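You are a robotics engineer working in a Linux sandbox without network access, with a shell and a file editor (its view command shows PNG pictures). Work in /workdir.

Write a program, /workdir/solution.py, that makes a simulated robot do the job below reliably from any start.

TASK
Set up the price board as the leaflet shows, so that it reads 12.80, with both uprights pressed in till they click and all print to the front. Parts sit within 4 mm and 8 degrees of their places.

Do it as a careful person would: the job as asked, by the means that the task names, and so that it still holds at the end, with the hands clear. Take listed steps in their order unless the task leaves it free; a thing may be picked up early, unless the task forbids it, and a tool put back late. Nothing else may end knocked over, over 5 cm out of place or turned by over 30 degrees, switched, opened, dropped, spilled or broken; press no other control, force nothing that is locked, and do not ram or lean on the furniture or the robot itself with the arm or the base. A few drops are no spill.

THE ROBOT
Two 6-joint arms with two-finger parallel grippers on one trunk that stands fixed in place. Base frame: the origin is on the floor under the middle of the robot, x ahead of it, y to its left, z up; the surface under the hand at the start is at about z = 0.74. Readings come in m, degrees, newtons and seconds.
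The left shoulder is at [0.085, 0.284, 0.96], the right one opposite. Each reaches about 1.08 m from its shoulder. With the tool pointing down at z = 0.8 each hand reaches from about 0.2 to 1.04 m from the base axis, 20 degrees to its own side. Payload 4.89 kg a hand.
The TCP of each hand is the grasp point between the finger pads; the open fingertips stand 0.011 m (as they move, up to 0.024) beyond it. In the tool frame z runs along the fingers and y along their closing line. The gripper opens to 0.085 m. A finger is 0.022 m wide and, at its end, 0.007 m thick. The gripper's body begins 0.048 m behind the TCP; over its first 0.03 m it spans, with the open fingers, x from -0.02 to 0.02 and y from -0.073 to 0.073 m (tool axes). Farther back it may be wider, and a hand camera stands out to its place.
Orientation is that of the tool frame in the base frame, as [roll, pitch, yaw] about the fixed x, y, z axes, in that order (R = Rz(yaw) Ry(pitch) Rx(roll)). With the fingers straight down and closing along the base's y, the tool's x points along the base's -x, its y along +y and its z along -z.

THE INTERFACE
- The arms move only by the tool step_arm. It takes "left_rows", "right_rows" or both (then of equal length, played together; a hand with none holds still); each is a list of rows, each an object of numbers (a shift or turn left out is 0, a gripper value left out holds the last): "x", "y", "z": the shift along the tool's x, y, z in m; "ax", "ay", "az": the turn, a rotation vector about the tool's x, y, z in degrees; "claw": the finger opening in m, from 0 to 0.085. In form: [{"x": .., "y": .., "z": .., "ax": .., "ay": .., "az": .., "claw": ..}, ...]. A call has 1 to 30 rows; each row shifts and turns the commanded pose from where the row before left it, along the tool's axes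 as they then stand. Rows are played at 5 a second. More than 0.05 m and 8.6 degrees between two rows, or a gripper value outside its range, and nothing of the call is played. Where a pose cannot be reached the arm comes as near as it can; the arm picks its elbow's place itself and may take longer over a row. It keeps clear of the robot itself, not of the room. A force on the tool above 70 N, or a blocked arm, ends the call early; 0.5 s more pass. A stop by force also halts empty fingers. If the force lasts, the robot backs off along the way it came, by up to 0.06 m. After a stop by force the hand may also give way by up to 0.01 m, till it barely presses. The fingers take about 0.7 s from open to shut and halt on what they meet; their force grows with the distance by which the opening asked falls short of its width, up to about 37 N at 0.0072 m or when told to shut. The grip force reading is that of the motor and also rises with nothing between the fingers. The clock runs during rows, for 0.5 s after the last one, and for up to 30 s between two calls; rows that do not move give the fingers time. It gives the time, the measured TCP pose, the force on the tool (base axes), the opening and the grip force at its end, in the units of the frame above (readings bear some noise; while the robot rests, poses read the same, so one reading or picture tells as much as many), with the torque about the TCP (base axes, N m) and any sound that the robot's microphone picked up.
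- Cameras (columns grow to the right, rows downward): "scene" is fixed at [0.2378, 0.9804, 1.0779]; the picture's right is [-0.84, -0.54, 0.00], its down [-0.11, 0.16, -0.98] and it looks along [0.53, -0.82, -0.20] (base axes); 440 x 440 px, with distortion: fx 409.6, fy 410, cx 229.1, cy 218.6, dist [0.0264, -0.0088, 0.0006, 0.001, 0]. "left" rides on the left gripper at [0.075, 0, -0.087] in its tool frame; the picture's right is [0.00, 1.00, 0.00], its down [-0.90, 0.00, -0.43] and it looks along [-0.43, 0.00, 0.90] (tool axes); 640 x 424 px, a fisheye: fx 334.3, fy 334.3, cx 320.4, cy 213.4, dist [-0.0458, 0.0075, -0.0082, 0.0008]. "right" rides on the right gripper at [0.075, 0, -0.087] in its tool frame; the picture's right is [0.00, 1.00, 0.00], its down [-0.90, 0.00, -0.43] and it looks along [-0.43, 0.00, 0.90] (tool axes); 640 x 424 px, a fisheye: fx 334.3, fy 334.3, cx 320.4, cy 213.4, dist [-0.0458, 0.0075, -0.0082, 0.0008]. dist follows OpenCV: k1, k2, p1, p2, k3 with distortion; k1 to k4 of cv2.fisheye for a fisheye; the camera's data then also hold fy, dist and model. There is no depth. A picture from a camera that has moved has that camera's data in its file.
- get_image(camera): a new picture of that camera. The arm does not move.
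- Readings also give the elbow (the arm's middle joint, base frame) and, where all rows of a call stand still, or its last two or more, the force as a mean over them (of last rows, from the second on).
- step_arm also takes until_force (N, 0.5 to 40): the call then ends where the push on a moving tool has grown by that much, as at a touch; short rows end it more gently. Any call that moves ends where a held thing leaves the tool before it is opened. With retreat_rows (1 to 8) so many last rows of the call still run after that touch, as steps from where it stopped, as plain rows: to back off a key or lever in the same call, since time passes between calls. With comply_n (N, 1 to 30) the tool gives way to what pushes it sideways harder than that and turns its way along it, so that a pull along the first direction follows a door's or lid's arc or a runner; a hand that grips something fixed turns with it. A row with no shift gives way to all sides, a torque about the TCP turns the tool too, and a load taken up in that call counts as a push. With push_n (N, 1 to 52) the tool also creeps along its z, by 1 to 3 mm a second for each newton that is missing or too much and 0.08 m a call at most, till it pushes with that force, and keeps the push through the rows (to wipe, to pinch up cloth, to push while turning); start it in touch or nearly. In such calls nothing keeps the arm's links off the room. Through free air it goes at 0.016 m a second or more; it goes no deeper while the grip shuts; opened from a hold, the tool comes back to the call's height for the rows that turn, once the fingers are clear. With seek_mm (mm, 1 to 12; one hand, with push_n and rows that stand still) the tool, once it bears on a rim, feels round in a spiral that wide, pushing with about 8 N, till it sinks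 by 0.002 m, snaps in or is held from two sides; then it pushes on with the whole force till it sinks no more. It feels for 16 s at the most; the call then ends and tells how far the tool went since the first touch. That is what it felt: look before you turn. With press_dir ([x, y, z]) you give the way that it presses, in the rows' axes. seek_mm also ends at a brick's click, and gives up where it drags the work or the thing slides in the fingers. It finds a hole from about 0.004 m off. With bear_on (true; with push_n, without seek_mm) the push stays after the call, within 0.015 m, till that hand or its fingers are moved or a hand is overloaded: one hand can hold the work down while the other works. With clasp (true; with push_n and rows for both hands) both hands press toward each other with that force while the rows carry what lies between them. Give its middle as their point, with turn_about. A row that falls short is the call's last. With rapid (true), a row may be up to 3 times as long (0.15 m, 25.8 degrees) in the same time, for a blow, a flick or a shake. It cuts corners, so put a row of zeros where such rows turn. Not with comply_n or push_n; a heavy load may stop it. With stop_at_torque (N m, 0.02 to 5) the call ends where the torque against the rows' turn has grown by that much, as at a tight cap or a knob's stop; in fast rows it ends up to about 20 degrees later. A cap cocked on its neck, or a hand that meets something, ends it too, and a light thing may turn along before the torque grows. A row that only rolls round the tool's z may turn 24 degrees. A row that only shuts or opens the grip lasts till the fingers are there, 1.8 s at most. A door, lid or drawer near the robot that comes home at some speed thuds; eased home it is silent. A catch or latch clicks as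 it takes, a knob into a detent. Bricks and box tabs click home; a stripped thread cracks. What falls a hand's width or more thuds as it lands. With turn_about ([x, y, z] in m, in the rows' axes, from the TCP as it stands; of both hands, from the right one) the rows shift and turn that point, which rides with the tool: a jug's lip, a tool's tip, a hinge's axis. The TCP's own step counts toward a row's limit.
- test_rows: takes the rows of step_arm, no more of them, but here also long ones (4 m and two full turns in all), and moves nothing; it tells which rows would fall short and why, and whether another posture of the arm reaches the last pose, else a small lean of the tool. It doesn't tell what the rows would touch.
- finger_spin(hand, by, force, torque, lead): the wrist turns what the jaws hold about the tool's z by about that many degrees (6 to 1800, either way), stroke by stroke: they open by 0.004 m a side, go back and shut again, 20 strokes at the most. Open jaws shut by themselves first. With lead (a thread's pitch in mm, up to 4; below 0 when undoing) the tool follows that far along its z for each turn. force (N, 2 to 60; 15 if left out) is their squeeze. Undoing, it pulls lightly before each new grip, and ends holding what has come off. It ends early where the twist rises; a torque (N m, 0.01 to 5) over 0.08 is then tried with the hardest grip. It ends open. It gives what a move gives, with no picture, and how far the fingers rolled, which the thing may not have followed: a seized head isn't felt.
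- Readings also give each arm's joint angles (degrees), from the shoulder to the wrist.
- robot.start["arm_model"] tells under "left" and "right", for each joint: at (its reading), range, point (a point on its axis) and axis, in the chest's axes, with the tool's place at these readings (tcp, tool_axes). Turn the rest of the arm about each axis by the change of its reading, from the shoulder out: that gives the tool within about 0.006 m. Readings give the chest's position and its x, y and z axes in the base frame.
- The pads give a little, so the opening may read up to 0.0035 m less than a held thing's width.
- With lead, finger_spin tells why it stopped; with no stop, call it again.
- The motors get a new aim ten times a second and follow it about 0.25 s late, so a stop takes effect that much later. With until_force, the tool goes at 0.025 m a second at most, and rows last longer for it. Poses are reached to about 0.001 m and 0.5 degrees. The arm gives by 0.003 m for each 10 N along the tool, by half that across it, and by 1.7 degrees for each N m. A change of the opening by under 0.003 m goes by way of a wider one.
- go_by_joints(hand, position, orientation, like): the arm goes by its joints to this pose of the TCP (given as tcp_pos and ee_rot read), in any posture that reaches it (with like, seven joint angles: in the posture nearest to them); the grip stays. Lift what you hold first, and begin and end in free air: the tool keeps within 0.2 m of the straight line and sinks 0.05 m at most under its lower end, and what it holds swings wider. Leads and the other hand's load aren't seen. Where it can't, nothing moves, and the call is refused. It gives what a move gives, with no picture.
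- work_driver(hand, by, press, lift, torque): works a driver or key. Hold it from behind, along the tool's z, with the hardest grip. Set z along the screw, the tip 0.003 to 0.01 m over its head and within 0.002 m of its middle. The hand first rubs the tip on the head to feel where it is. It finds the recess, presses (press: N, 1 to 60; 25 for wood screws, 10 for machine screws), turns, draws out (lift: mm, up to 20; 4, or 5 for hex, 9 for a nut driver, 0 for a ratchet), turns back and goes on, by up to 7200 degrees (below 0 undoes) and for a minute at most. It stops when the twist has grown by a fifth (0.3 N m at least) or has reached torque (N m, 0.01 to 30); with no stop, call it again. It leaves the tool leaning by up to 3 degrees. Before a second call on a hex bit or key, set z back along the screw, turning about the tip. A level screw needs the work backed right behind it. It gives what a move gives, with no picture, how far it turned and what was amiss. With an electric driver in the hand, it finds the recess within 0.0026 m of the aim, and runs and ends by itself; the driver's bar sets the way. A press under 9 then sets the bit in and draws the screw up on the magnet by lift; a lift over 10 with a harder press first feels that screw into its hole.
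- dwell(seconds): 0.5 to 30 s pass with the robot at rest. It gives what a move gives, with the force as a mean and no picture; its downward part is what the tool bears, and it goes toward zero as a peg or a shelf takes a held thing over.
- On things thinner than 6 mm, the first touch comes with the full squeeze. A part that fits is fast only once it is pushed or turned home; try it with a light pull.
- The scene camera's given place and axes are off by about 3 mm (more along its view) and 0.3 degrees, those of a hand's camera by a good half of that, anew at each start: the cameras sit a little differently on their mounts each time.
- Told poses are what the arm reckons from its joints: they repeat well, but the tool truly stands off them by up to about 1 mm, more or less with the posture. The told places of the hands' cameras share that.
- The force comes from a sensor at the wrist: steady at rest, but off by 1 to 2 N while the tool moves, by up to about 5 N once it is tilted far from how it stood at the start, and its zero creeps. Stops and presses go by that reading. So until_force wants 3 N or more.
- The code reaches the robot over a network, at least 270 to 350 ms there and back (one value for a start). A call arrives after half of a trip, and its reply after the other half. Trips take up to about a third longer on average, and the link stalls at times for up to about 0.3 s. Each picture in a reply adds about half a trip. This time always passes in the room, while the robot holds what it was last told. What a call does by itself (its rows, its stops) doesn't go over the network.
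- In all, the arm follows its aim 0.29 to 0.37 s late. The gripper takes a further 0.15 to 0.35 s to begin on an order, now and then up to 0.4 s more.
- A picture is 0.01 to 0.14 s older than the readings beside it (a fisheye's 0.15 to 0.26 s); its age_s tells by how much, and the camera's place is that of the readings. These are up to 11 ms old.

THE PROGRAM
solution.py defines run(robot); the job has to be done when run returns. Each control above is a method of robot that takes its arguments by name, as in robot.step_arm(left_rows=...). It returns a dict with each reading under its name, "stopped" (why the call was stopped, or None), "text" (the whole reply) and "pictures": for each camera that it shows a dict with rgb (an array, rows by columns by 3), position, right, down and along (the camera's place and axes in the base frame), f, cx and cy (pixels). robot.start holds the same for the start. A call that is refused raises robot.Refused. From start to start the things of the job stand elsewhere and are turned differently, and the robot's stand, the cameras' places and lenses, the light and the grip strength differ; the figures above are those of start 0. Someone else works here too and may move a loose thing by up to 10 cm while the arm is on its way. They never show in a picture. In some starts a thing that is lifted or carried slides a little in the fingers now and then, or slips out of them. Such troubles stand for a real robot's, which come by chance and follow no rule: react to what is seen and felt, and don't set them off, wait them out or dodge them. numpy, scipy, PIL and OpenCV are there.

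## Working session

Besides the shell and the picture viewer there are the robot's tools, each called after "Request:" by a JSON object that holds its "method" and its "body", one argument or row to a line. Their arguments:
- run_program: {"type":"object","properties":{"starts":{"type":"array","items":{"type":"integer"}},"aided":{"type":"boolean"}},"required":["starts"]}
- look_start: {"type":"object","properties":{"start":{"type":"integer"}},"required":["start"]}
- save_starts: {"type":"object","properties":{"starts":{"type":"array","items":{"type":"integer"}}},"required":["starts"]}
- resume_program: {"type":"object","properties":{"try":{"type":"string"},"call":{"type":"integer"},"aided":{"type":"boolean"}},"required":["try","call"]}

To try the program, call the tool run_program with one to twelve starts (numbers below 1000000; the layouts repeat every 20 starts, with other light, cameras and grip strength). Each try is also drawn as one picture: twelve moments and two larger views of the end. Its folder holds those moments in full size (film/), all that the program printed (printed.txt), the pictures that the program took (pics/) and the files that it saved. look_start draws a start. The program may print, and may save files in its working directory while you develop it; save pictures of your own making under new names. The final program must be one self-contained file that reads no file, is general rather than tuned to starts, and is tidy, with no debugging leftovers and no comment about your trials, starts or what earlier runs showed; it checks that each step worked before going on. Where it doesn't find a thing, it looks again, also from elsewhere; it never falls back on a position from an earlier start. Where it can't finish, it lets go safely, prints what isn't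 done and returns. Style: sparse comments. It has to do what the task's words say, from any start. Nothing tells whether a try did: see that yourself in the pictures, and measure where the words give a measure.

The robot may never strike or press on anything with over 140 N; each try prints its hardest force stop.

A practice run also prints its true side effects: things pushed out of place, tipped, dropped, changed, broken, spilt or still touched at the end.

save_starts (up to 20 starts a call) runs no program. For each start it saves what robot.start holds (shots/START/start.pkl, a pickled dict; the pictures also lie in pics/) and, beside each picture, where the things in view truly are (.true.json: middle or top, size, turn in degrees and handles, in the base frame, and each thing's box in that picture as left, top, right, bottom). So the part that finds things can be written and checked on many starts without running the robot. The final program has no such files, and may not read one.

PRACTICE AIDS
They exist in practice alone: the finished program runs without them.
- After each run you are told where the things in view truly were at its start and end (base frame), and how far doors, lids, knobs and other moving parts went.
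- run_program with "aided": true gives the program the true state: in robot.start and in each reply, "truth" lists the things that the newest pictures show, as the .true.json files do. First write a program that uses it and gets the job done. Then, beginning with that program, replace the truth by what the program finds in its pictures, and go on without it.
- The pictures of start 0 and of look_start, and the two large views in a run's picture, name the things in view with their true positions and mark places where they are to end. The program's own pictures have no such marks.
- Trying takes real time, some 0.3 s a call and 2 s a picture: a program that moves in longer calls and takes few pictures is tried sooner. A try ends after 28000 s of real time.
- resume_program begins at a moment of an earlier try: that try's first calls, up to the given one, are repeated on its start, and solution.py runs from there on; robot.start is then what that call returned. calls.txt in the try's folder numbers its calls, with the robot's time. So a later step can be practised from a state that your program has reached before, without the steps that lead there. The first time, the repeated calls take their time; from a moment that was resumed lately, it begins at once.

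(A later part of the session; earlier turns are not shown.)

```bash
cd /workdir && cat src/j_fit.py
```

```text
# ---------------------------------------------------------------- fitting the parts

PRICE = '1280'
SEAT = 16
UPRIGHT_TOP = SEAT + 200
HOVER = 12


@dataclasses.dataclass
class Fitting:
    """Where a part goes (mm, in the base's frame), and from where that is watched: (bearing, rise, distance)."""
    part: Thing
    seat: tuple
    mouth: float
    eyes: list
    leeway: float = 6
    clicks: bool = False
    clicked: bool = False
    stuck: bool = False
    hand: Hand = None
    failed_grips: tuple = ()

    @property
    def depth(self):
        return self.mouth - self.seat[2]

    def high(self, grip):
        """The height over the seat at which the part is clear of it, however far it has slid in this grip."""
        return self.depth + 15 + max(sag(grip.pose, np.eye(4), self.part.shape) / MM, 30)


class Fitter:
    def __init__(self, table):
        self.table, self.rig = table, table.rig
        self.finder = Finder(table)
        self.handler = Handler(table, self.finder)

    def learn_prints(self, rack, hand):
        """Notes the print of the plates in a rack."""
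        table = self.table
        for bearing, aim in lattice((0, 15, -15), (-0.02, 0.12)):
            view = table.overlook(hand, apply(rack.pose, (0, aim, 0.04)), (bearing,), 0.2)
            if view is None:
                continue
            if not table.confirm(rack, [view]):
                table.locate(rack, hand)
            for part in [part for part in table.on(rack) if not part.marks]:
                width, thickness, height = part.shape.size / MM
                low = 30 if part is table.star else 16 * (rack is table.figure_rack)
                points = face_points((0, -thickness / 2, (low + height) / 2), (width - 6, 0, height - low - 6))
                points = points[part.shape.distance(points) < MM]
                seen = view.clear(apply(part.pose, points), table.solids(but=[part]))
                if seen.mean() > 0.8:
                    points = points[seen]
                    part.marks = [Mark(points, np.array([0, -1, 0]), shades(view, apply(part.pose, points)))]
            if all(part.marks for part in table.on(rack)):
                return
        raise Trouble(f'the {rack.name} could not be seen from near')

    def read_tiles(self):
        """The tiles by their figures."""
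        tiles = self.table.tiles
        lines = [np.vstack([np.linspace(a, b, 30) for stroke in strokes for a, b in zip(stroke, stroke[1:])])
                 for strokes in STROKES.values()]
        marks = [tile.marks[0] for tile in tiles]
        inks = [[np.exp(-cdist(mark.points[:, ::2] / MM, line).min(1) ** 2 / 12) for mark in marks] for line in lines]
        scores = np.array([[np.corrcoef(ink, -mark.shades[:, 1])[0, 1] for ink, mark in zip(row, marks)]
                           for row in inks])
        order = linear_sum_assignment(-scores)[1]
        if scores[range(len(lines)), order].min() < 0.5:
            raise Trouble('the figures could not be read')
        for figure, i in zip(STROKES, order):
            tiles[i].name = f'tile {figure}'
        return {figure: tiles[i] for figure, i in zip(STROKES, order)}

    def fittings(self):
        """The leaflet's steps, in their order."""
        table, tiles = self.table, self.read_tiles()
        low, side = [(25, 25, 230), (40, 30, 230), (10, 20, 250)], [(75, 25, 265), (90, 28, 280), (60, 25, 300)]
        front, near = [(12, 15, 270), (25, 20, 270), (0, 25, 270)], [(20, 22, 230), (35, 25, 230), (5, 25, 250)]
        row = zip([tiles[figure] for figure in PRICE] + [table.unit], SLOTS)
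        return [Fitting(tile, (x, STRIP_Y, SEAT), STRIP_TOP, low) for tile, x in row][::-1] \
            + [Fitting(upright, (x, SOCKET_Y, SEAT), SOCKET_TOP, side, clicks=True)
               for upright, x in zip(table.uprights, (SOCKET_X, -SOCKET_X))] \
            + [Fitting(part, (0, SOCKET_Y, z), UPRIGHT_TOP, front)
               for part, z in ((table.name_panel, 84), (table.offer_panel, 158), (table.rail, UPRIGHT_TOP - 16))] \
            + [Fitting(table.star, (0, SOCKET_Y, UPRIGHT_TOP - 10), UPRIGHT_TOP + 6, near, leeway=10)]

    def seat(self, job):
        return self.table.base.pose @ at(*job.seat)

    def twin(self, job, hand, grip):
        """The part's turn about its height, if it has no front, that makes this grip easiest at the seat."""
        ways = [turn()] + [turn(z=180)] * (job.part.shape in MARKS)
        return min(ways, key=lambda way: strain(hand, self.seat(job) @ way @ grip.pose))

    def merit(self, job, hand, grip, need=0.002):
        """The cost of fitting the part with this grip, and a function that checks that it can be done."""
        failed = any(np.all(np.less(apart(grip.pose, pose), (0.01, 10))) for pose in job.failed_grips)
        if failed or job.part.sightings is not None or grip.width > 2 * job.part.shape.size.min():
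            return np.inf, None
        tool = self.seat(job) @ self.twin(job, hand, grip) @ grip.pose
        ways = (([tool, tool @ at(z=-STANDOFF)], 0.014), ([tool, at(z=job.high(grip)) @ tool], -0.004))
        return strain(hand, tool), lambda: all(
            self.table.passable(hand, path, need, width=max(grip.width + more, 0), but=[job.part], arms=False)
            for path, more in ways)

    def serves(self, job, hand, grip):
        cost, check = self.merit(job, hand, grip, -0.001)
        return cost < HANDOVER_COST + 1 and check()

    def eye_pose(self, hand, target, bearing, rise, distance):
        """The tool pose for a look at the target from the board's front, this far round to the hand's own side."""
        bearing = yaw_of(self.table.base.pose) - FACING - bearing * hand.side
        eye = target + turn(y=rise, z=bearing)[:3, :3] @ (-distance * MM, 0, 0)
        return self.rig.viewpoint(hand, eye, target + 0.03 * UP, bearing)

    def watch(self, job, hand, grip=None, choice=0):
        """Brings the other hand's camera to where it sees the part go in, out of the way of a hand with this grip."""
        table, observer = self.table, self.rig.other(hand)
        target = apply(table.base.pose, np.multiply((*job.seat[:2], job.mouth), MM))
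        tools = [self.seat(job) @ at(z=z) @ self.twin(job, hand, grip) @ grip.pose
                 for z in ((job.depth + HOVER, job.high(grip), 0) if grip else ())]
        eyes = job.eyes[choice % len(job.eyes):] + job.eyes[:choice % len(job.eyes)]
        for eye in eyes + lattice((50, 75, 100, 0), (25, 40), (280, 340)):
            goal = self.eye_pose(observer, target, *eye)
            sightline = np.array([(goal @ observer.mount)[:3, 3], target])
            clear = observer.reaches(goal) and not any(
                gripper_shape(grip.width).hides(*np.split(apply(inv(tool), sightline), 2))[0] for tool in tools[:1])
            for tool in tools:
                with hand.supposing(tool):
                    clear = clear and table.room(observer, goal, OPEN) > 0.012
            if clear and apart(goal, observer.aim)[0] < 0.01:
                return True
            observer.claw = OPEN
            if clear and table.visit(observer, goal):
                return True
        return False

    def prepare(self, job, hand, grip):
        return self.serves(job, hand, grip) and self.watch(job, hand, grip)

    def sight(self, job, trust=1.1):
        """Measures the part and what it goes into with both cameras. Tells whether all of them were made out."""
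        others = {self.table.base: self.table.steady_base()}
        views = [self.rig.look(hand) for hand in self.rig.hands]
        return bool(self.handler.measure_part(job.part, views, [job.part.pose, self.seat(job)], others, trust))

    def offset(self, job):
        """The part's bottom corners from the seat's: the greatest way aside, and the heights of its two ends, in mm."""
        half = job.part.shape.size[0] / 2
        ends = np.array([(-half, 0, 0), (half, 0, 0)])
        off = (apply(inv(self.seat(job)) @ job.part.pose, ends) - ends) / MM
        return np.linalg.norm(off[:, :2], axis=1).max(), off[:, 2]

    def engaged(self, job, slack=1.0):
        aside, heights = self.offset(job)
        return aside < job.leeway * slack and heights.max() < job.depth - 4 \
            and apart(self.seat(job), job.part.pose)[1] < 1.8 * job.leeway * slack

    def bring(self, job, height, force):
        """Moves the held part to this height over its seat. Tells whether something stopped it."""
        hand = job.part.carrier
        goal = self.seat(job) @ at(z=height) @ inv(job.part.offset) @ hand.lag()
        return self.rig.go(hand, goal, step=0.005, spin=2, until_force=force)

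    def line_up(self, job, attempt):
        """Carries the held part to just over its seat. Tells whether it is seen there."""
        table, rig, handler, part = self.table, self.rig, self.handler, job.part
        hand = part.carrier
        part.offset = part.offset @ self.twin(job, hand, handler.hold_on(part))
        grip = handler.hold_on(part)
        if not self.watch(job, hand, grip, attempt):
            table.park(rig.other(hand))
        table.travel(hand, self.seat(job) @ at(z=job.high(grip)) @ grip.pose)
        if not self.watch(job, hand, grip, attempt):
            raise Trouble('its place cannot be watched')
        if not self.sight(job):
            handler.sight_held(part)
            if not table.confirm(table.base, [rig.look(rig.other(hand))]):
                table.locate(table.base, rig.other(hand))
            return False
        for _ in range(3 * self.serves(job, hand, handler.hold_on(part))):
            if self.bring(job, job.depth + HOVER, 8):
                rig.go(hand, at(z=20) @ hand.aim)
            if not self.sight(job):
                return False
            aside, heights = self.offset(job)
            if aside < 2 and np.abs(heights - job.depth - HOVER).max() < 4:
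                return True
        return False

    def insert(self, job):
        """Lets the part in from just over its seat, and lets go. It stays in the hand if it doesn't enter."""
        rig, hand = self.rig, job.part.carrier
        rig.clicked = False
        stopped = self.bring(job, job.depth + 4, 8)
        for depth in (11, 32)[:1 + (job.depth > 50)]:
            stopped = stopped or self.bring(job, job.depth - depth, 10)
            if not (self.sight(job, 1.4) and self.engaged(job) or rig.clicked):
                rig.go(hand, at(z=depth + 25) @ hand.aim, step=0.01)
                return
        if stopped:
            rig.go(hand, at(z=-self.offset(job)[1].max() - 5) @ hand.aim, step=0.003, until_force=12)
        else:
            self.bring(job, -5, 10)
        if job.clicks and not rig.clicked:
            rig.go(hand, at(z=-12) @ hand.aim, step=0.003, until_force=20)
        job.clicked, job.stuck, job.hand = job.clicks and rig.clicked, False, hand
        rig.go(hand, at(z=max(hand.force[2], 0) * 0.3) @ hand.aim, settle=1)
        self.handler.release(job.part, self.table.base)

    def try_fitting(self, job, attempt):
        """If it fails again and again, the part is looked at anew, and then gripped another way."""
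        part = job.part
        if self.line_up(job, attempt):
            self.insert(job)
        if self.handler.holder(part) and attempt % 3 == 2 and part.fallen:
            part.sightings = []
        if self.handler.holder(part) and attempt % 5 == 4:
            job.failed_grips += (inv(part.offset),)

    def press(self, job, hand):
        """Presses on the part's top with the shut fingers, at its higher end."""
        table, rig, part = self.table, self.rig, job.part
        heights = self.offset(job)[1]
        x = np.clip((heights[1] - heights[0]) * 30, -70, 70) * (part.shape.size[0] > 0.2)
        top = apply(part.pose, (x * MM, 0, part.shape.bounds[1, 2]))
        tools = [shift(*top) @ turn(z=yaw_of(table.base.pose) + yaw) @ DOWN @ shift(z=-tip_depth(0))
                 for yaw in (0, 180, 90, -90)]
        table.park(rig.other(hand))
        for tool in sorted(tools, key=lambda tool: apart(tool, hand.aim)[1]):
            if table.passable(hand, [at(z=z) @ tool for z in (-heights.max(), 30)], 0.001, width=0.0, but=[part]):
                table.travel(hand, at(z=30) @ tool, 0.0)
                rig.clicked = False
                rig.go(hand, at(z=-heights.max() - 12) @ tool, step=0.003, until_force=25 if job.clicks else 14)
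                job.clicked |= job.clicks and rig.clicked
                rig.go(hand, at(z=50) @ tool)
                rig.grip(hand, 0.02)
                return

    def finish(self, job):
        """Looks at the part that was let go, and presses it home if need be. Tells whether it sits."""
        part, hand = job.part, job.hand or self.rig.right
        part.pass_to(self.table.base)
        for presses in range(4):
            seen = not presses and self.sight(job)
            seen = seen or any(self.watch(job, hand, None, k) and self.sight(job) for k in range(2))
            if not seen or not self.engaged(job):
                job.stuck = part.fallen
                part.lose()
                return False
            height = self.offset(job)[1].max()
            if job.clicked or height < (3.5 if presses else 2.8) and (presses or not job.clicks):
                return True
            if presses < 3:
                self.press(job, hand)
        job.stuck = True
        return False

    def join(self, job):
        """An upright or the rail sits without play, and helps from now on to measure the board."""
        if job.part.shape in (UPRIGHT, RAIL):
            job.part.pose = self.seat(job)
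            self.table.frame.append(job.part)

    def fit_part(self, job):
        handler, part = self.handler, job.part
        merit, problems, attempts = functools.partial(self.merit, job), ['it did not go in'], itertools.count()
        self.finder.remember(part)
        for _ in range(50):
            hand = handler.holder(part)
            try:
                if part.lost:
                    self.finder.seek(part, [self.seat(job) @ at(z=z) for z in np.arange(0, job.depth, 15)])
                    handler.recognise(part)
                elif not hand and part.sightings is None and self.engaged(job, 2) and not job.stuck:
                    if self.finish(job):
                        return self.join(job)
                elif not hand:
                    if not handler.take(part, merit, functools.partial(self.prepare, job)):
                        self.make_room(part)
                elif part.sightings is not None:
                    handler.inspect(part)
                elif not self.serves(job, hand, handler.hold_on(part)):
                    handler.hand_over(part, merit)
                else:
                    self.try_fitting(job, next(attempts))
            except Dropped:
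                handler.after_slip(part)
            except Trouble as trouble:
                problems.append(trouble)
                if len(problems) > 5:
                    break
                if part.fallen and not handler.holder(part):
                    part.lose()
        raise Trouble(f'the {part.name} is not fitted: {problems[-1]}')

    def make_room(self, part):
        """For a part that the fingers can't get at: takes the loose rail away from it, or else pushes it aside."""
        table, rail = self.table, self.table.rail
        if part is not rail and rail.carrier is None and gap(part.pose, part.shape, rail.pose, RAIL) < 0.025:
            for lane in RAIL_LANES:
                home = table.frame_rack.pose @ at(0, lane, RACK_TOP)
                if gap(part.pose, part.shape, home, RAIL) > 0.025:
                    self.clear_rail(lane)
                    return self.finder.remember(part)
        if not (part.fallen or part is rail):
            raise Trouble(f'the {part.name} stands where it cannot be gripped')
        self.handler.nudge(part)

    def clear_rail(self, lane=RAIL_LANES[0]):
        """Lays the top rail on the frame rack, out of the way."""
        table, handler, rail = self.table, self.handler, self.table.rail
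        home = table.frame_rack.pose @ at(0, lane, RACK_TOP) @ shift(*RAIL.middle)

        def place():
            swing = turn(z=wrap(yaw_of(home) - yaw_of(rail.pose), 180))
            return shift(*home[:3, 3]) @ swing @ shift(*-apply(rail.pose, RAIL.middle)) @ rail.pose

        def merit(hand, grip):
            path = [at(z=z) @ place() @ grip.pose for z in (3, 50)]
            return 0, lambda: table.passable(hand, path, 0.001, width=0.04, but=[rail], arms=False)

        self.finder.remember(rail)
        for _ in range(12):
            try:
                if rail.lost:
                    self.finder.seek(rail)
                elif not handler.holder(rail):
                    if not handler.take(rail, merit):
                        handler.nudge(rail)
                else:
                    handler.lay(rail, place())
                    return self.finder.seek(rail) if rail.fallen else table.locate(rail, self.rig.right)
            except Dropped:
                handler.after_slip(rail)
            except Trouble:
                if handler.holder(rail):
                    self.put_down(rail)
        raise Trouble('the top rail could not be moved out of the way')

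    def misplaced(self, jobs):
        """Looks at the whole board from the front. Gives the parts that are not seen in their places."""
        table, rig = self.table, self.rig
        target = apply(table.base.pose, (0, 0, 0.14))
        for hand in rig.hands:
            table.park(hand)
        for hand in rig.hands:
            goals = (self.eye_pose(hand, target, *eye) for eye in lattice((30, 45, 60), (20, 35), (360, 300)))
            hand.claw = OPEN
            any(table.drive(hand, table.route(hand, goal)) for goal in goals)
        plates = [job.part for job in jobs if job.part.prints()]
        bodies = {part: Body(part.shape, part.pose, (1.5,) * 6, reach=4) for part in plates}
        board = bodies[table.base] = table.steady_base()
        views = table.measure([rig.look(hand) for hand in rig.hands], bodies)
        table.base.pose = board.pose

        def sits(job):
            if job.part in table.frame:
                return board.match > 0.42
            job.part.pose = pose = bodies[job.part].pose
            shown = max(likeness(mark, view, pose) or 0 for mark in job.part.prints() for view in views)
            return shown > 0.4 and self.engaged(job) and self.offset(job)[1].max() < 4

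        return [job.part for job in jobs if not sits(job)]

    def put_down(self, part):
        """Lays the held part on the table near the board."""
        table, hand = self.table, part.carrier
        for lean, y, x, yaw in lattice((0, -25), (0, 0.1, 0.2), (0.18, 0.12, 0.24, -0.12), (0, 90, -90, 180)):
            tool = shift(*table.middle() + (x, y * hand.side, 0)) @ turn(y=lean) @ turn(z=yaw) @ DOWN
            tool = shift(z=table.z - apply(tool @ part.offset, part.shape.skin)[:, 2].min()) @ tool
            try:
                if table.passable(hand, [tool, at(z=50) @ tool], -0.001, arms=False):
                    return self.handler.lay(part, tool @ part.offset)
            except Dropped:
                return self.handler.after_slip(part)
            except Trouble:
                continue
        self.rig.go(hand, shift(z=table.z - hand.aim[2, 3]) @ hand.aim, step=0.005, until_force=6)
        self.handler.release(part, None)

    def let_go(self):
        """Puts down whatever is still held, and takes the hands away."""
        for hand in self.rig.hands:
            for part in self.table.on(hand):
                self.put_down(part)
        self.table.arrange({hand: self.table.parking(hand) for hand in self.rig.hands})
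```

```bash
cd /workdir && cat src/k_run.py dev/e15.py dev/dbg.py dev/e7.py mk.sh lg.sh ev.sh
```

```text
# ---------------------------------------------------------------- the job

def place_base(table, fitter):
    mover = BaseMover(table)
    for _ in range(14):
        if mover.in_place():
            return
        if mover.rail_in_the_way():
            fitter.clear_rail()
        else:
            mover.step()
    raise Trouble('the base could not be turned to the front')


def run(robot):
    table = Table(Rig(robot))
    fitter = Fitter(table)
    undone = ['all parts']
    try:
        table.survey()
        place_base(table, fitter)
        fitter.learn_prints(table.figure_rack, table.rig.left)
        fitter.learn_prints(table.frame_rack, table.rig.right)
        jobs = fitter.fittings()
        for i, job in enumerate(jobs):
            undone = [job.part.name for job in jobs[i:]]
            fitter.fit_part(job)
        undone = []
        undone = [part.name for part in fitter.misplaced(jobs)]
    except Exception as trouble:
        print('Stopped:', trouble)
    if table.edge is not None:
        try:
            fitter.let_go()
        except Exception as trouble:
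            print('The hands are not clear:', trouble)
    print('Not in place: ' + ', '.join(undone) if undone else 'The price board is set up.')
def resume(robot,run,call,case=None):
    t,f,jobs,i=load_state(robot,run,call); rig=t.rig
    for h in rig.hands: h.read(robot.start); h.aim=h.pose; h.claw=min(h.width,OPEN); h.holds=0
    t.base.surveyed=t.base.pose; p=jobs[i].part; f.finder.vacated=(p.pose,p.shape)
    if case is not None:
        C=pickle.load(open('/workdir/runs/%s/cases.pkl'%run,'rb'))['cases'][case]; S=pickle.load(open('/workdir/runs/%s/shots.pkl'%run,'rb'))
        f.finder.before=[View(dict(rgb=s['rgb'],f=s['focal'][0],fy=s['focal'][1],cx=s['centre'][0],cy=s['centre'][1],dist=s['dist'],model='fisheye'),s['pose'],[(T,gripper_shape(w)) for T,w in s['tools'].values()]) for s in [S[k] for k in C['before']]]
        for v,k in zip(f.finder.before,C['before']): v.no=k
        p.pass_to(None); p.pose=C['pose']; p.fallen=True; del S
    return t,f,jobs,i
def _run(robot):
    t,f,jobs,i=resume(robot,'034_start203',347,4); p=jobs[i].part; p.sightings=[]
    for j in jobs[i:i+1]: f.fit_part(j)
    f.let_go()

import pickle, time as _time, traceback
np.set_printoptions(precision=1,suppress=True,linewidth=200)
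SHOTS=[]; CASES=[]; G={}
def log(*a): print('%4d'%G['rig'].reply['time'] if 'rig' in G else '',*a)
def d6(A,B): return untwist(inv(A)@B)/np.repeat([MM,DEG],3)
def wrapm(cls,name):
    def deco(f):
        old=getattr(cls,name); setattr(cls,name,lambda self,*a,**k:f(old,self,*a,**k))
    return deco
@wrapm(Table,'__init__')
def _(old,self,rig): old(self,rig); G['rig']=rig; G['table']=self
@wrapm(Rig,'look')
def _(old,self,hand,*a,**k):
    v=old(self,hand,*a,**k); t=G['table']; v.no=len(SHOTS)
    for th in self.reply.get('truth',{}).get('things',[]) if isinstance(self.reply.get('truth'),dict) else self.reply.get('truth',[]): G.setdefault('truth',{}).setdefault(th['name'],[]).append((len(SHOTS),th))
    SHOTS.append(dict(hand=hand.name,rgb=v.rgb.astype(np.uint8),focal=v.focal,centre=v.centre,dist=v.dist,pose=v.pose.copy(),mend=hand.mend.copy(),
       tools={h.name:(h.pose.copy(),h.width) for h in self.hands},joints={h.name:self.reply[h.name+'_joint angles'] for h in self.hands},t=self.reply['time'],tag=G.get('tag',''),edge=t.edge,
       things=[(x.name,x.pose if x in t.known() else None,getattr(x.carrier,'name',None)) for x in t.things]))
    return v
@wrapm(Rig,'take')
def _(old,self,reply):
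    old(self,reply)
    ex=[l.split('; the commanded')[0] for l in reply['text'].split('\n') if not l.startswith(('left','right','chest','time','truth')) and l.strip() and 'as much as was asked' not in l and 'stops so far' not in l and 'picture' not in l.lower()]
    if reply.get('stopped'): G['stop']=(reply['stopped'][:60],[(h.pose.copy(),h.force) for h in self.hands])
    if ex: log('!!',' | '.join(ex)[:160],[(h.pose[:3,3]/MM).round().tolist()+[round(h.width/MM,1)] for h in self.hands])
_print=print
def print(*a,**k):
    import sys
    if a and a[0] in ('Stopped:','The hands are not clear:') and not isinstance(a[1],Trouble): _print(traceback.format_exc()[-900:])
    _print(*a,**k)
def _tinit(self,*a): Exception.__init__(self,*a); log('TROUBLE',*a)
Trouble.__init__=_tinit
@wrapm(Table,'measure')
def _(old,self,views,bodies,*a,**k):
    r=old(self,views,bodies,*a,**k); G.setdefault('meas',[]).append((bodies,[getattr(v,'no',-1) for v in views])); return r
def meas():
    if not G['meas']: return ''
    bs,nos=max(G['meas'],key=lambda m:list(m[0].values())[-1].seen*list(m[0].values())[-1].match)
    return '#%s '%nos[0]+' '.join('%s %.2f/%d'%(t.name[:2],b.match,b.seen) for t,b in bs.items())
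def f1(v): return '['+' '.join('%.1f'%x for x in np.ravel(v))+']'
@wrapm(Thing,'credit')
def _(old,self,body,views):
    G['like']=max([G.get('like',-1)]+[s for s in [likeness(m,v,body.pose) for m in self.marks for v in views] if s is not None]); return old(self,body,views)
@wrapm(Fitter,'sight')
def _(old,self,job,*a,**k):
    G['meas']=[]; G['like']=-1; p=job.part.pose; G['tag']='sight '+job.part.name; r=old(self,job,*a,**k)
    m=d6(p,job.part.pose)
    log('  sight' if r else '  NOSIGHT',meas(),'L%.2f'%G['like'],'MOVED '+f1(m) if np.abs(m).max()>2 else '','at',f1(d6(self.seat(job),job.part.pose))); return r
@wrapm(Fitter,'watch')
def _(old,self,job,hand,*a):
    r=old(self,job,hand,*a)
    if not r: log('  NOWATCH')
    return r
@wrapm(Handler,'sight_held')
def _(old,self,part):
    G['meas']=[]; G['like']=-1; p=part.pose; G['tag']='held '+part.name; old(self,part); log('  held',meas(),'L%.2f'%G['like'],f1(d6(p,part.pose)))
@wrapm(Fitter,'bring')
def _(old,self,job,h,f):
    r=old(self,job,h,f)
    if r or h<0: log('  bring',h,bool(r),f1(d6(self.seat(job),job.part.pose)))
    return r
@wrapm(Fitter,'fit_part')
def _(old,self,job):
    G['tag']='ref '+job.part.name; G['job']=job; log('PART',job.part.name,'call',G['calls']); save_state(job); old(self,job)
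@wrapm(Fitter,'press')
def _(old,self,job,hand): log('  PRESS',self.offset(job)); old(self,job,hand)
@wrapm(Fitter,'misplaced')
def _(old,self,jobs):
    G['meas']=[]; G['tag']='final'; r=old(self,jobs); bs=G['meas'][-1][0]; log('final',' '.join('%s %.2f/%.1f'%(j.part.name[:2],bs[j.part].match,apart(bs[j.part].pose,self.seat(j))[0]/MM) for j in jobs if j.part in bs)); return r
@wrapm(Handler,'close_on')
def _(old,self,hand,part,grip):
    G['tag']='take '+part.name; G['stop']=None; r=old(self,hand,part,grip); g=grip.pose
    if not r and G['stop']: log('  stop',G['stop'][0],f1(d6(part.pose@g,G['stop'][1][hand.side<0][0])),[f1(x[1]) for x in G['stop'][1]])
    log('  close',r,hand.name,'w %.1f/%.1f'%(hand.width/MM,grip.width/MM),'feels'*int(grip.feels),'c','xyz'[np.abs(g[:3,1]).argmax()],'d',f1(g[:3,2]),f1(g[:3,3]/MM),'world',f1(hand.pose[:3,2]),'off',f1(d6(part.pose@g,hand.pose)[:3]) if r else ''); return r
@wrapm(Handler,'meet')
def _(old,self,part,visits):
    t0=_time.process_time(); r=old(self,part,visits); log('  meet',len(visits),r,[(h.pose[:3,3]/MM,h.pose[:3,2]) for h in self.rig.hands],'%.0fs'%(_time.process_time()-t0)); return r
@wrapm(Handler,'recognise')
def _(old,self,part):
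    if part.sightings is None: return []
    sc=[[likeness(m,v,p@w) for m in part.marks for v,p in part.sightings] for w in turnings(part.shape)]
    r=old(self,part); log('  recognise',len(r),[[round(float(s),2) for s in row if s is not None] for row in sc]); return r
@wrapm(Finder,'seek')
def _(old,self,part,*a):
    G['tag']='seek '+part.name; case=dict(name=part.name,index=self.table.things.index(part),first=len(SHOTS),before=[v.no for v in self.before],vacated=self.vacated[0],likely=list(a[0]) if a else [],marks=[(m.points,m.normal,m.shades) for m in part.marks],tries=[])
    CASES.append(case); t0=_time.process_time(); old(self,part,*a); case['pose']=part.pose
    log('  found',apply(part.pose,part.shape.middle)/MM,'up',part.pose[2,:3].round(2).tolist(),'%.0fs'%(_time.process_time()-t0))
@wrapm(Finder,'pin_down')
def _(old,self,part,views,region,poses,likely):
    G['meas']=[]; r=old(self,part,views,region,poses,likely); CASES[-1]['tries'].append(([v.no for v in views],poses,r[0].pose)); log('  pin',meas(),'region %.2f %.2f'%(region(poses[:1])[0],region(r[0].pose[None])[0]),apply(r[0].pose,part.shape.middle)/MM); return r
@wrapm(Handler,'nudge')
def _(old,self,part):
    log('  NUDGE'); og=self.rig.go
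    def go(h,*r,**k):
        a=h.aim; x=og(h,*r,**k)
        if k.get('until_force'): log('   push',h.name,f1(h.pose[:3,2]),'asked',f1((r[0]-a)[:3,3]/MM),'went',f1((h.pose-a)[:3,3]/MM),'z %.1f'%((h.pose[2,3]+h.pose[2,2]*tip_depth(0))/MM),f1(h.force),bool(x))
        return x
    self.rig.go=go
    try: old(self,part)
    finally: del self.rig.go
@wrapm(BaseMover,'step')
def _(old,self): log('base',flat(self.base.pose)*[1000,1000,1]); old(self)
def dump(): pickle.dump(SHOTS,open('shots.pkl','wb')); pickle.dump(dict(cases=CASES,states=G.get('states'),truth=G.get('truth'),marks=[[(m.points,m.normal,m.shades) for m in t.marks] for t in G['table'].things]),open('cases.pkl','wb'))
class Counter:
    def __init__(s,r): s._r=r; G['calls']=0
    def __getattr__(s,n):
        v=getattr(s._r,n)
        if n in ('step_arm','get_image','dwell','go_by_joints','test_rows'):
            def f(*a,**k): G['calls']+=1; return v(*a,**k)
            return f
        return v
def save_state(job):
    t=G['table']
    G.setdefault('states',{})[G['calls']]=dict(job=t.things.index(job.part),edge=t.edge,leaflet=t.leaflet.pose,
      things=[(x.name,x.pose,t.things.index(x.carrier) if x.carrier else None,[(m.points,m.normal,m.shades) for m in x.marks]) for x in t.things],
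      hands=[{k:v for k,v in h.__dict__.items()} for h in t.rig.hands])
def load_state(robot,run,call):
    S=pickle.load(open('/workdir/runs/%s/cases.pkl'%run,'rb'))['states'][call]
    rig=Rig.__new__(Rig); rig.robot=robot; rig.reply=dict(robot.start,time=robot.start.get('time',0)); rig.clicked=False; rig.hands=[]
    for d in S['hands']: h=Hand.__new__(Hand); h.__dict__.update(d); rig.hands.append(h)
    rig.left,rig.right=rig.hands; t=Table(rig); t.edge=S['edge']; t.leaflet.pose=S.get('leaflet',t.leaflet.pose)
    for x,(n,p,c,ms) in zip(t.things,S['things']): x.name=n; x.carrier=None; x.offset=p; x.marks=[Mark(*m) for m in ms]
    for x,(n,p,c,ms) in zip(t.things,S['things']): x.pass_to(None if c is None else t.things[c])
    f=Fitter(t); jobs=f.fittings(); i=[j.part for j in jobs].index(t.things[S['job']])
    for j in jobs[:i]: f.join(j)
    return t,f,jobs,i
_run=run
def run(robot):
    robot=Counter(robot)
    try: _run(robot)
    except Exception: print(traceback.format_exc()[-900:])
    dump(); log('cpu %.0f'%_time.process_time())
    print((' '*100+'\n')*22)
@wrapm(Fitter,'clear_rail')
def _(old,self,*a): log('  CLEAR RAIL',a); old(self,*a); log('  rail at',f1(apply(inv(self.table.frame_rack.pose),self.table.rail.pose[:3,3])/MM))
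@wrapm(Table,'confirm')
def _(old,self,thing,views):
    G['meas']=[]; p=thing.pose; r=old(self,thing,views); b=G['meas'][-1][0][thing]; d=apart(p,thing.pose)[0]/MM
    if b.match<0.62 or b.seen<20 or d>6: log('  CONFIRM',thing.name,r,len(views),'#%s %.2f/%d'%(getattr(views[0],'no',-1),b.match,b.seen),'moved %.0f'%d)
    return r
@wrapm(Table,'locate')
def _(old,self,thing,hand):
    p=thing.pose; old(self,thing,hand); log('  LOCATE',thing.name,'moved %.0f'%(apart(p,thing.pose)[0]/MM))
#!/bin/sh
cd /workdir; cat src/*.py dev/dbg.py dev/$1.py > solution.py
#!/bin/sh
# usage: lg.sh run start from to
grep -v '^ *$' /workdir/runs/$1_start$2/printed.txt | sed 's/stops so far: [0-9]*, the hardest at [0-9]* N *|* *//' | grep -v '!! \[\[' | awk -v a=${3:-0} -v b=${4:-99999} '($1+0>=a && $1+0<=b) || $1+0==0' | sed -E 's/ +/ /g; s/\[ /[/g; s/np.float64//g' | cut -c1-${5:-170}
#!/bin/sh
# events only
for d in /workdir/runs/$1_start*; do s=${d##*start}; echo "== $s"; /workdir/lg.sh $1 $s | grep -v -E 'heard: snap|bring -5|close True|PART|^ ?[0-9]+ base| cpu | final |set up' | awk '!/ sight/ {print; next} /MOVED/ {s=$0; sub(/.*MOVED \[/,"",s); sub(/\].*/,"",s); n=split(s,a," "); for(i=1;i<=n;i++) if(a[i]>10||a[i]<-10){print;break}}' | head -${2:-30}; done
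```

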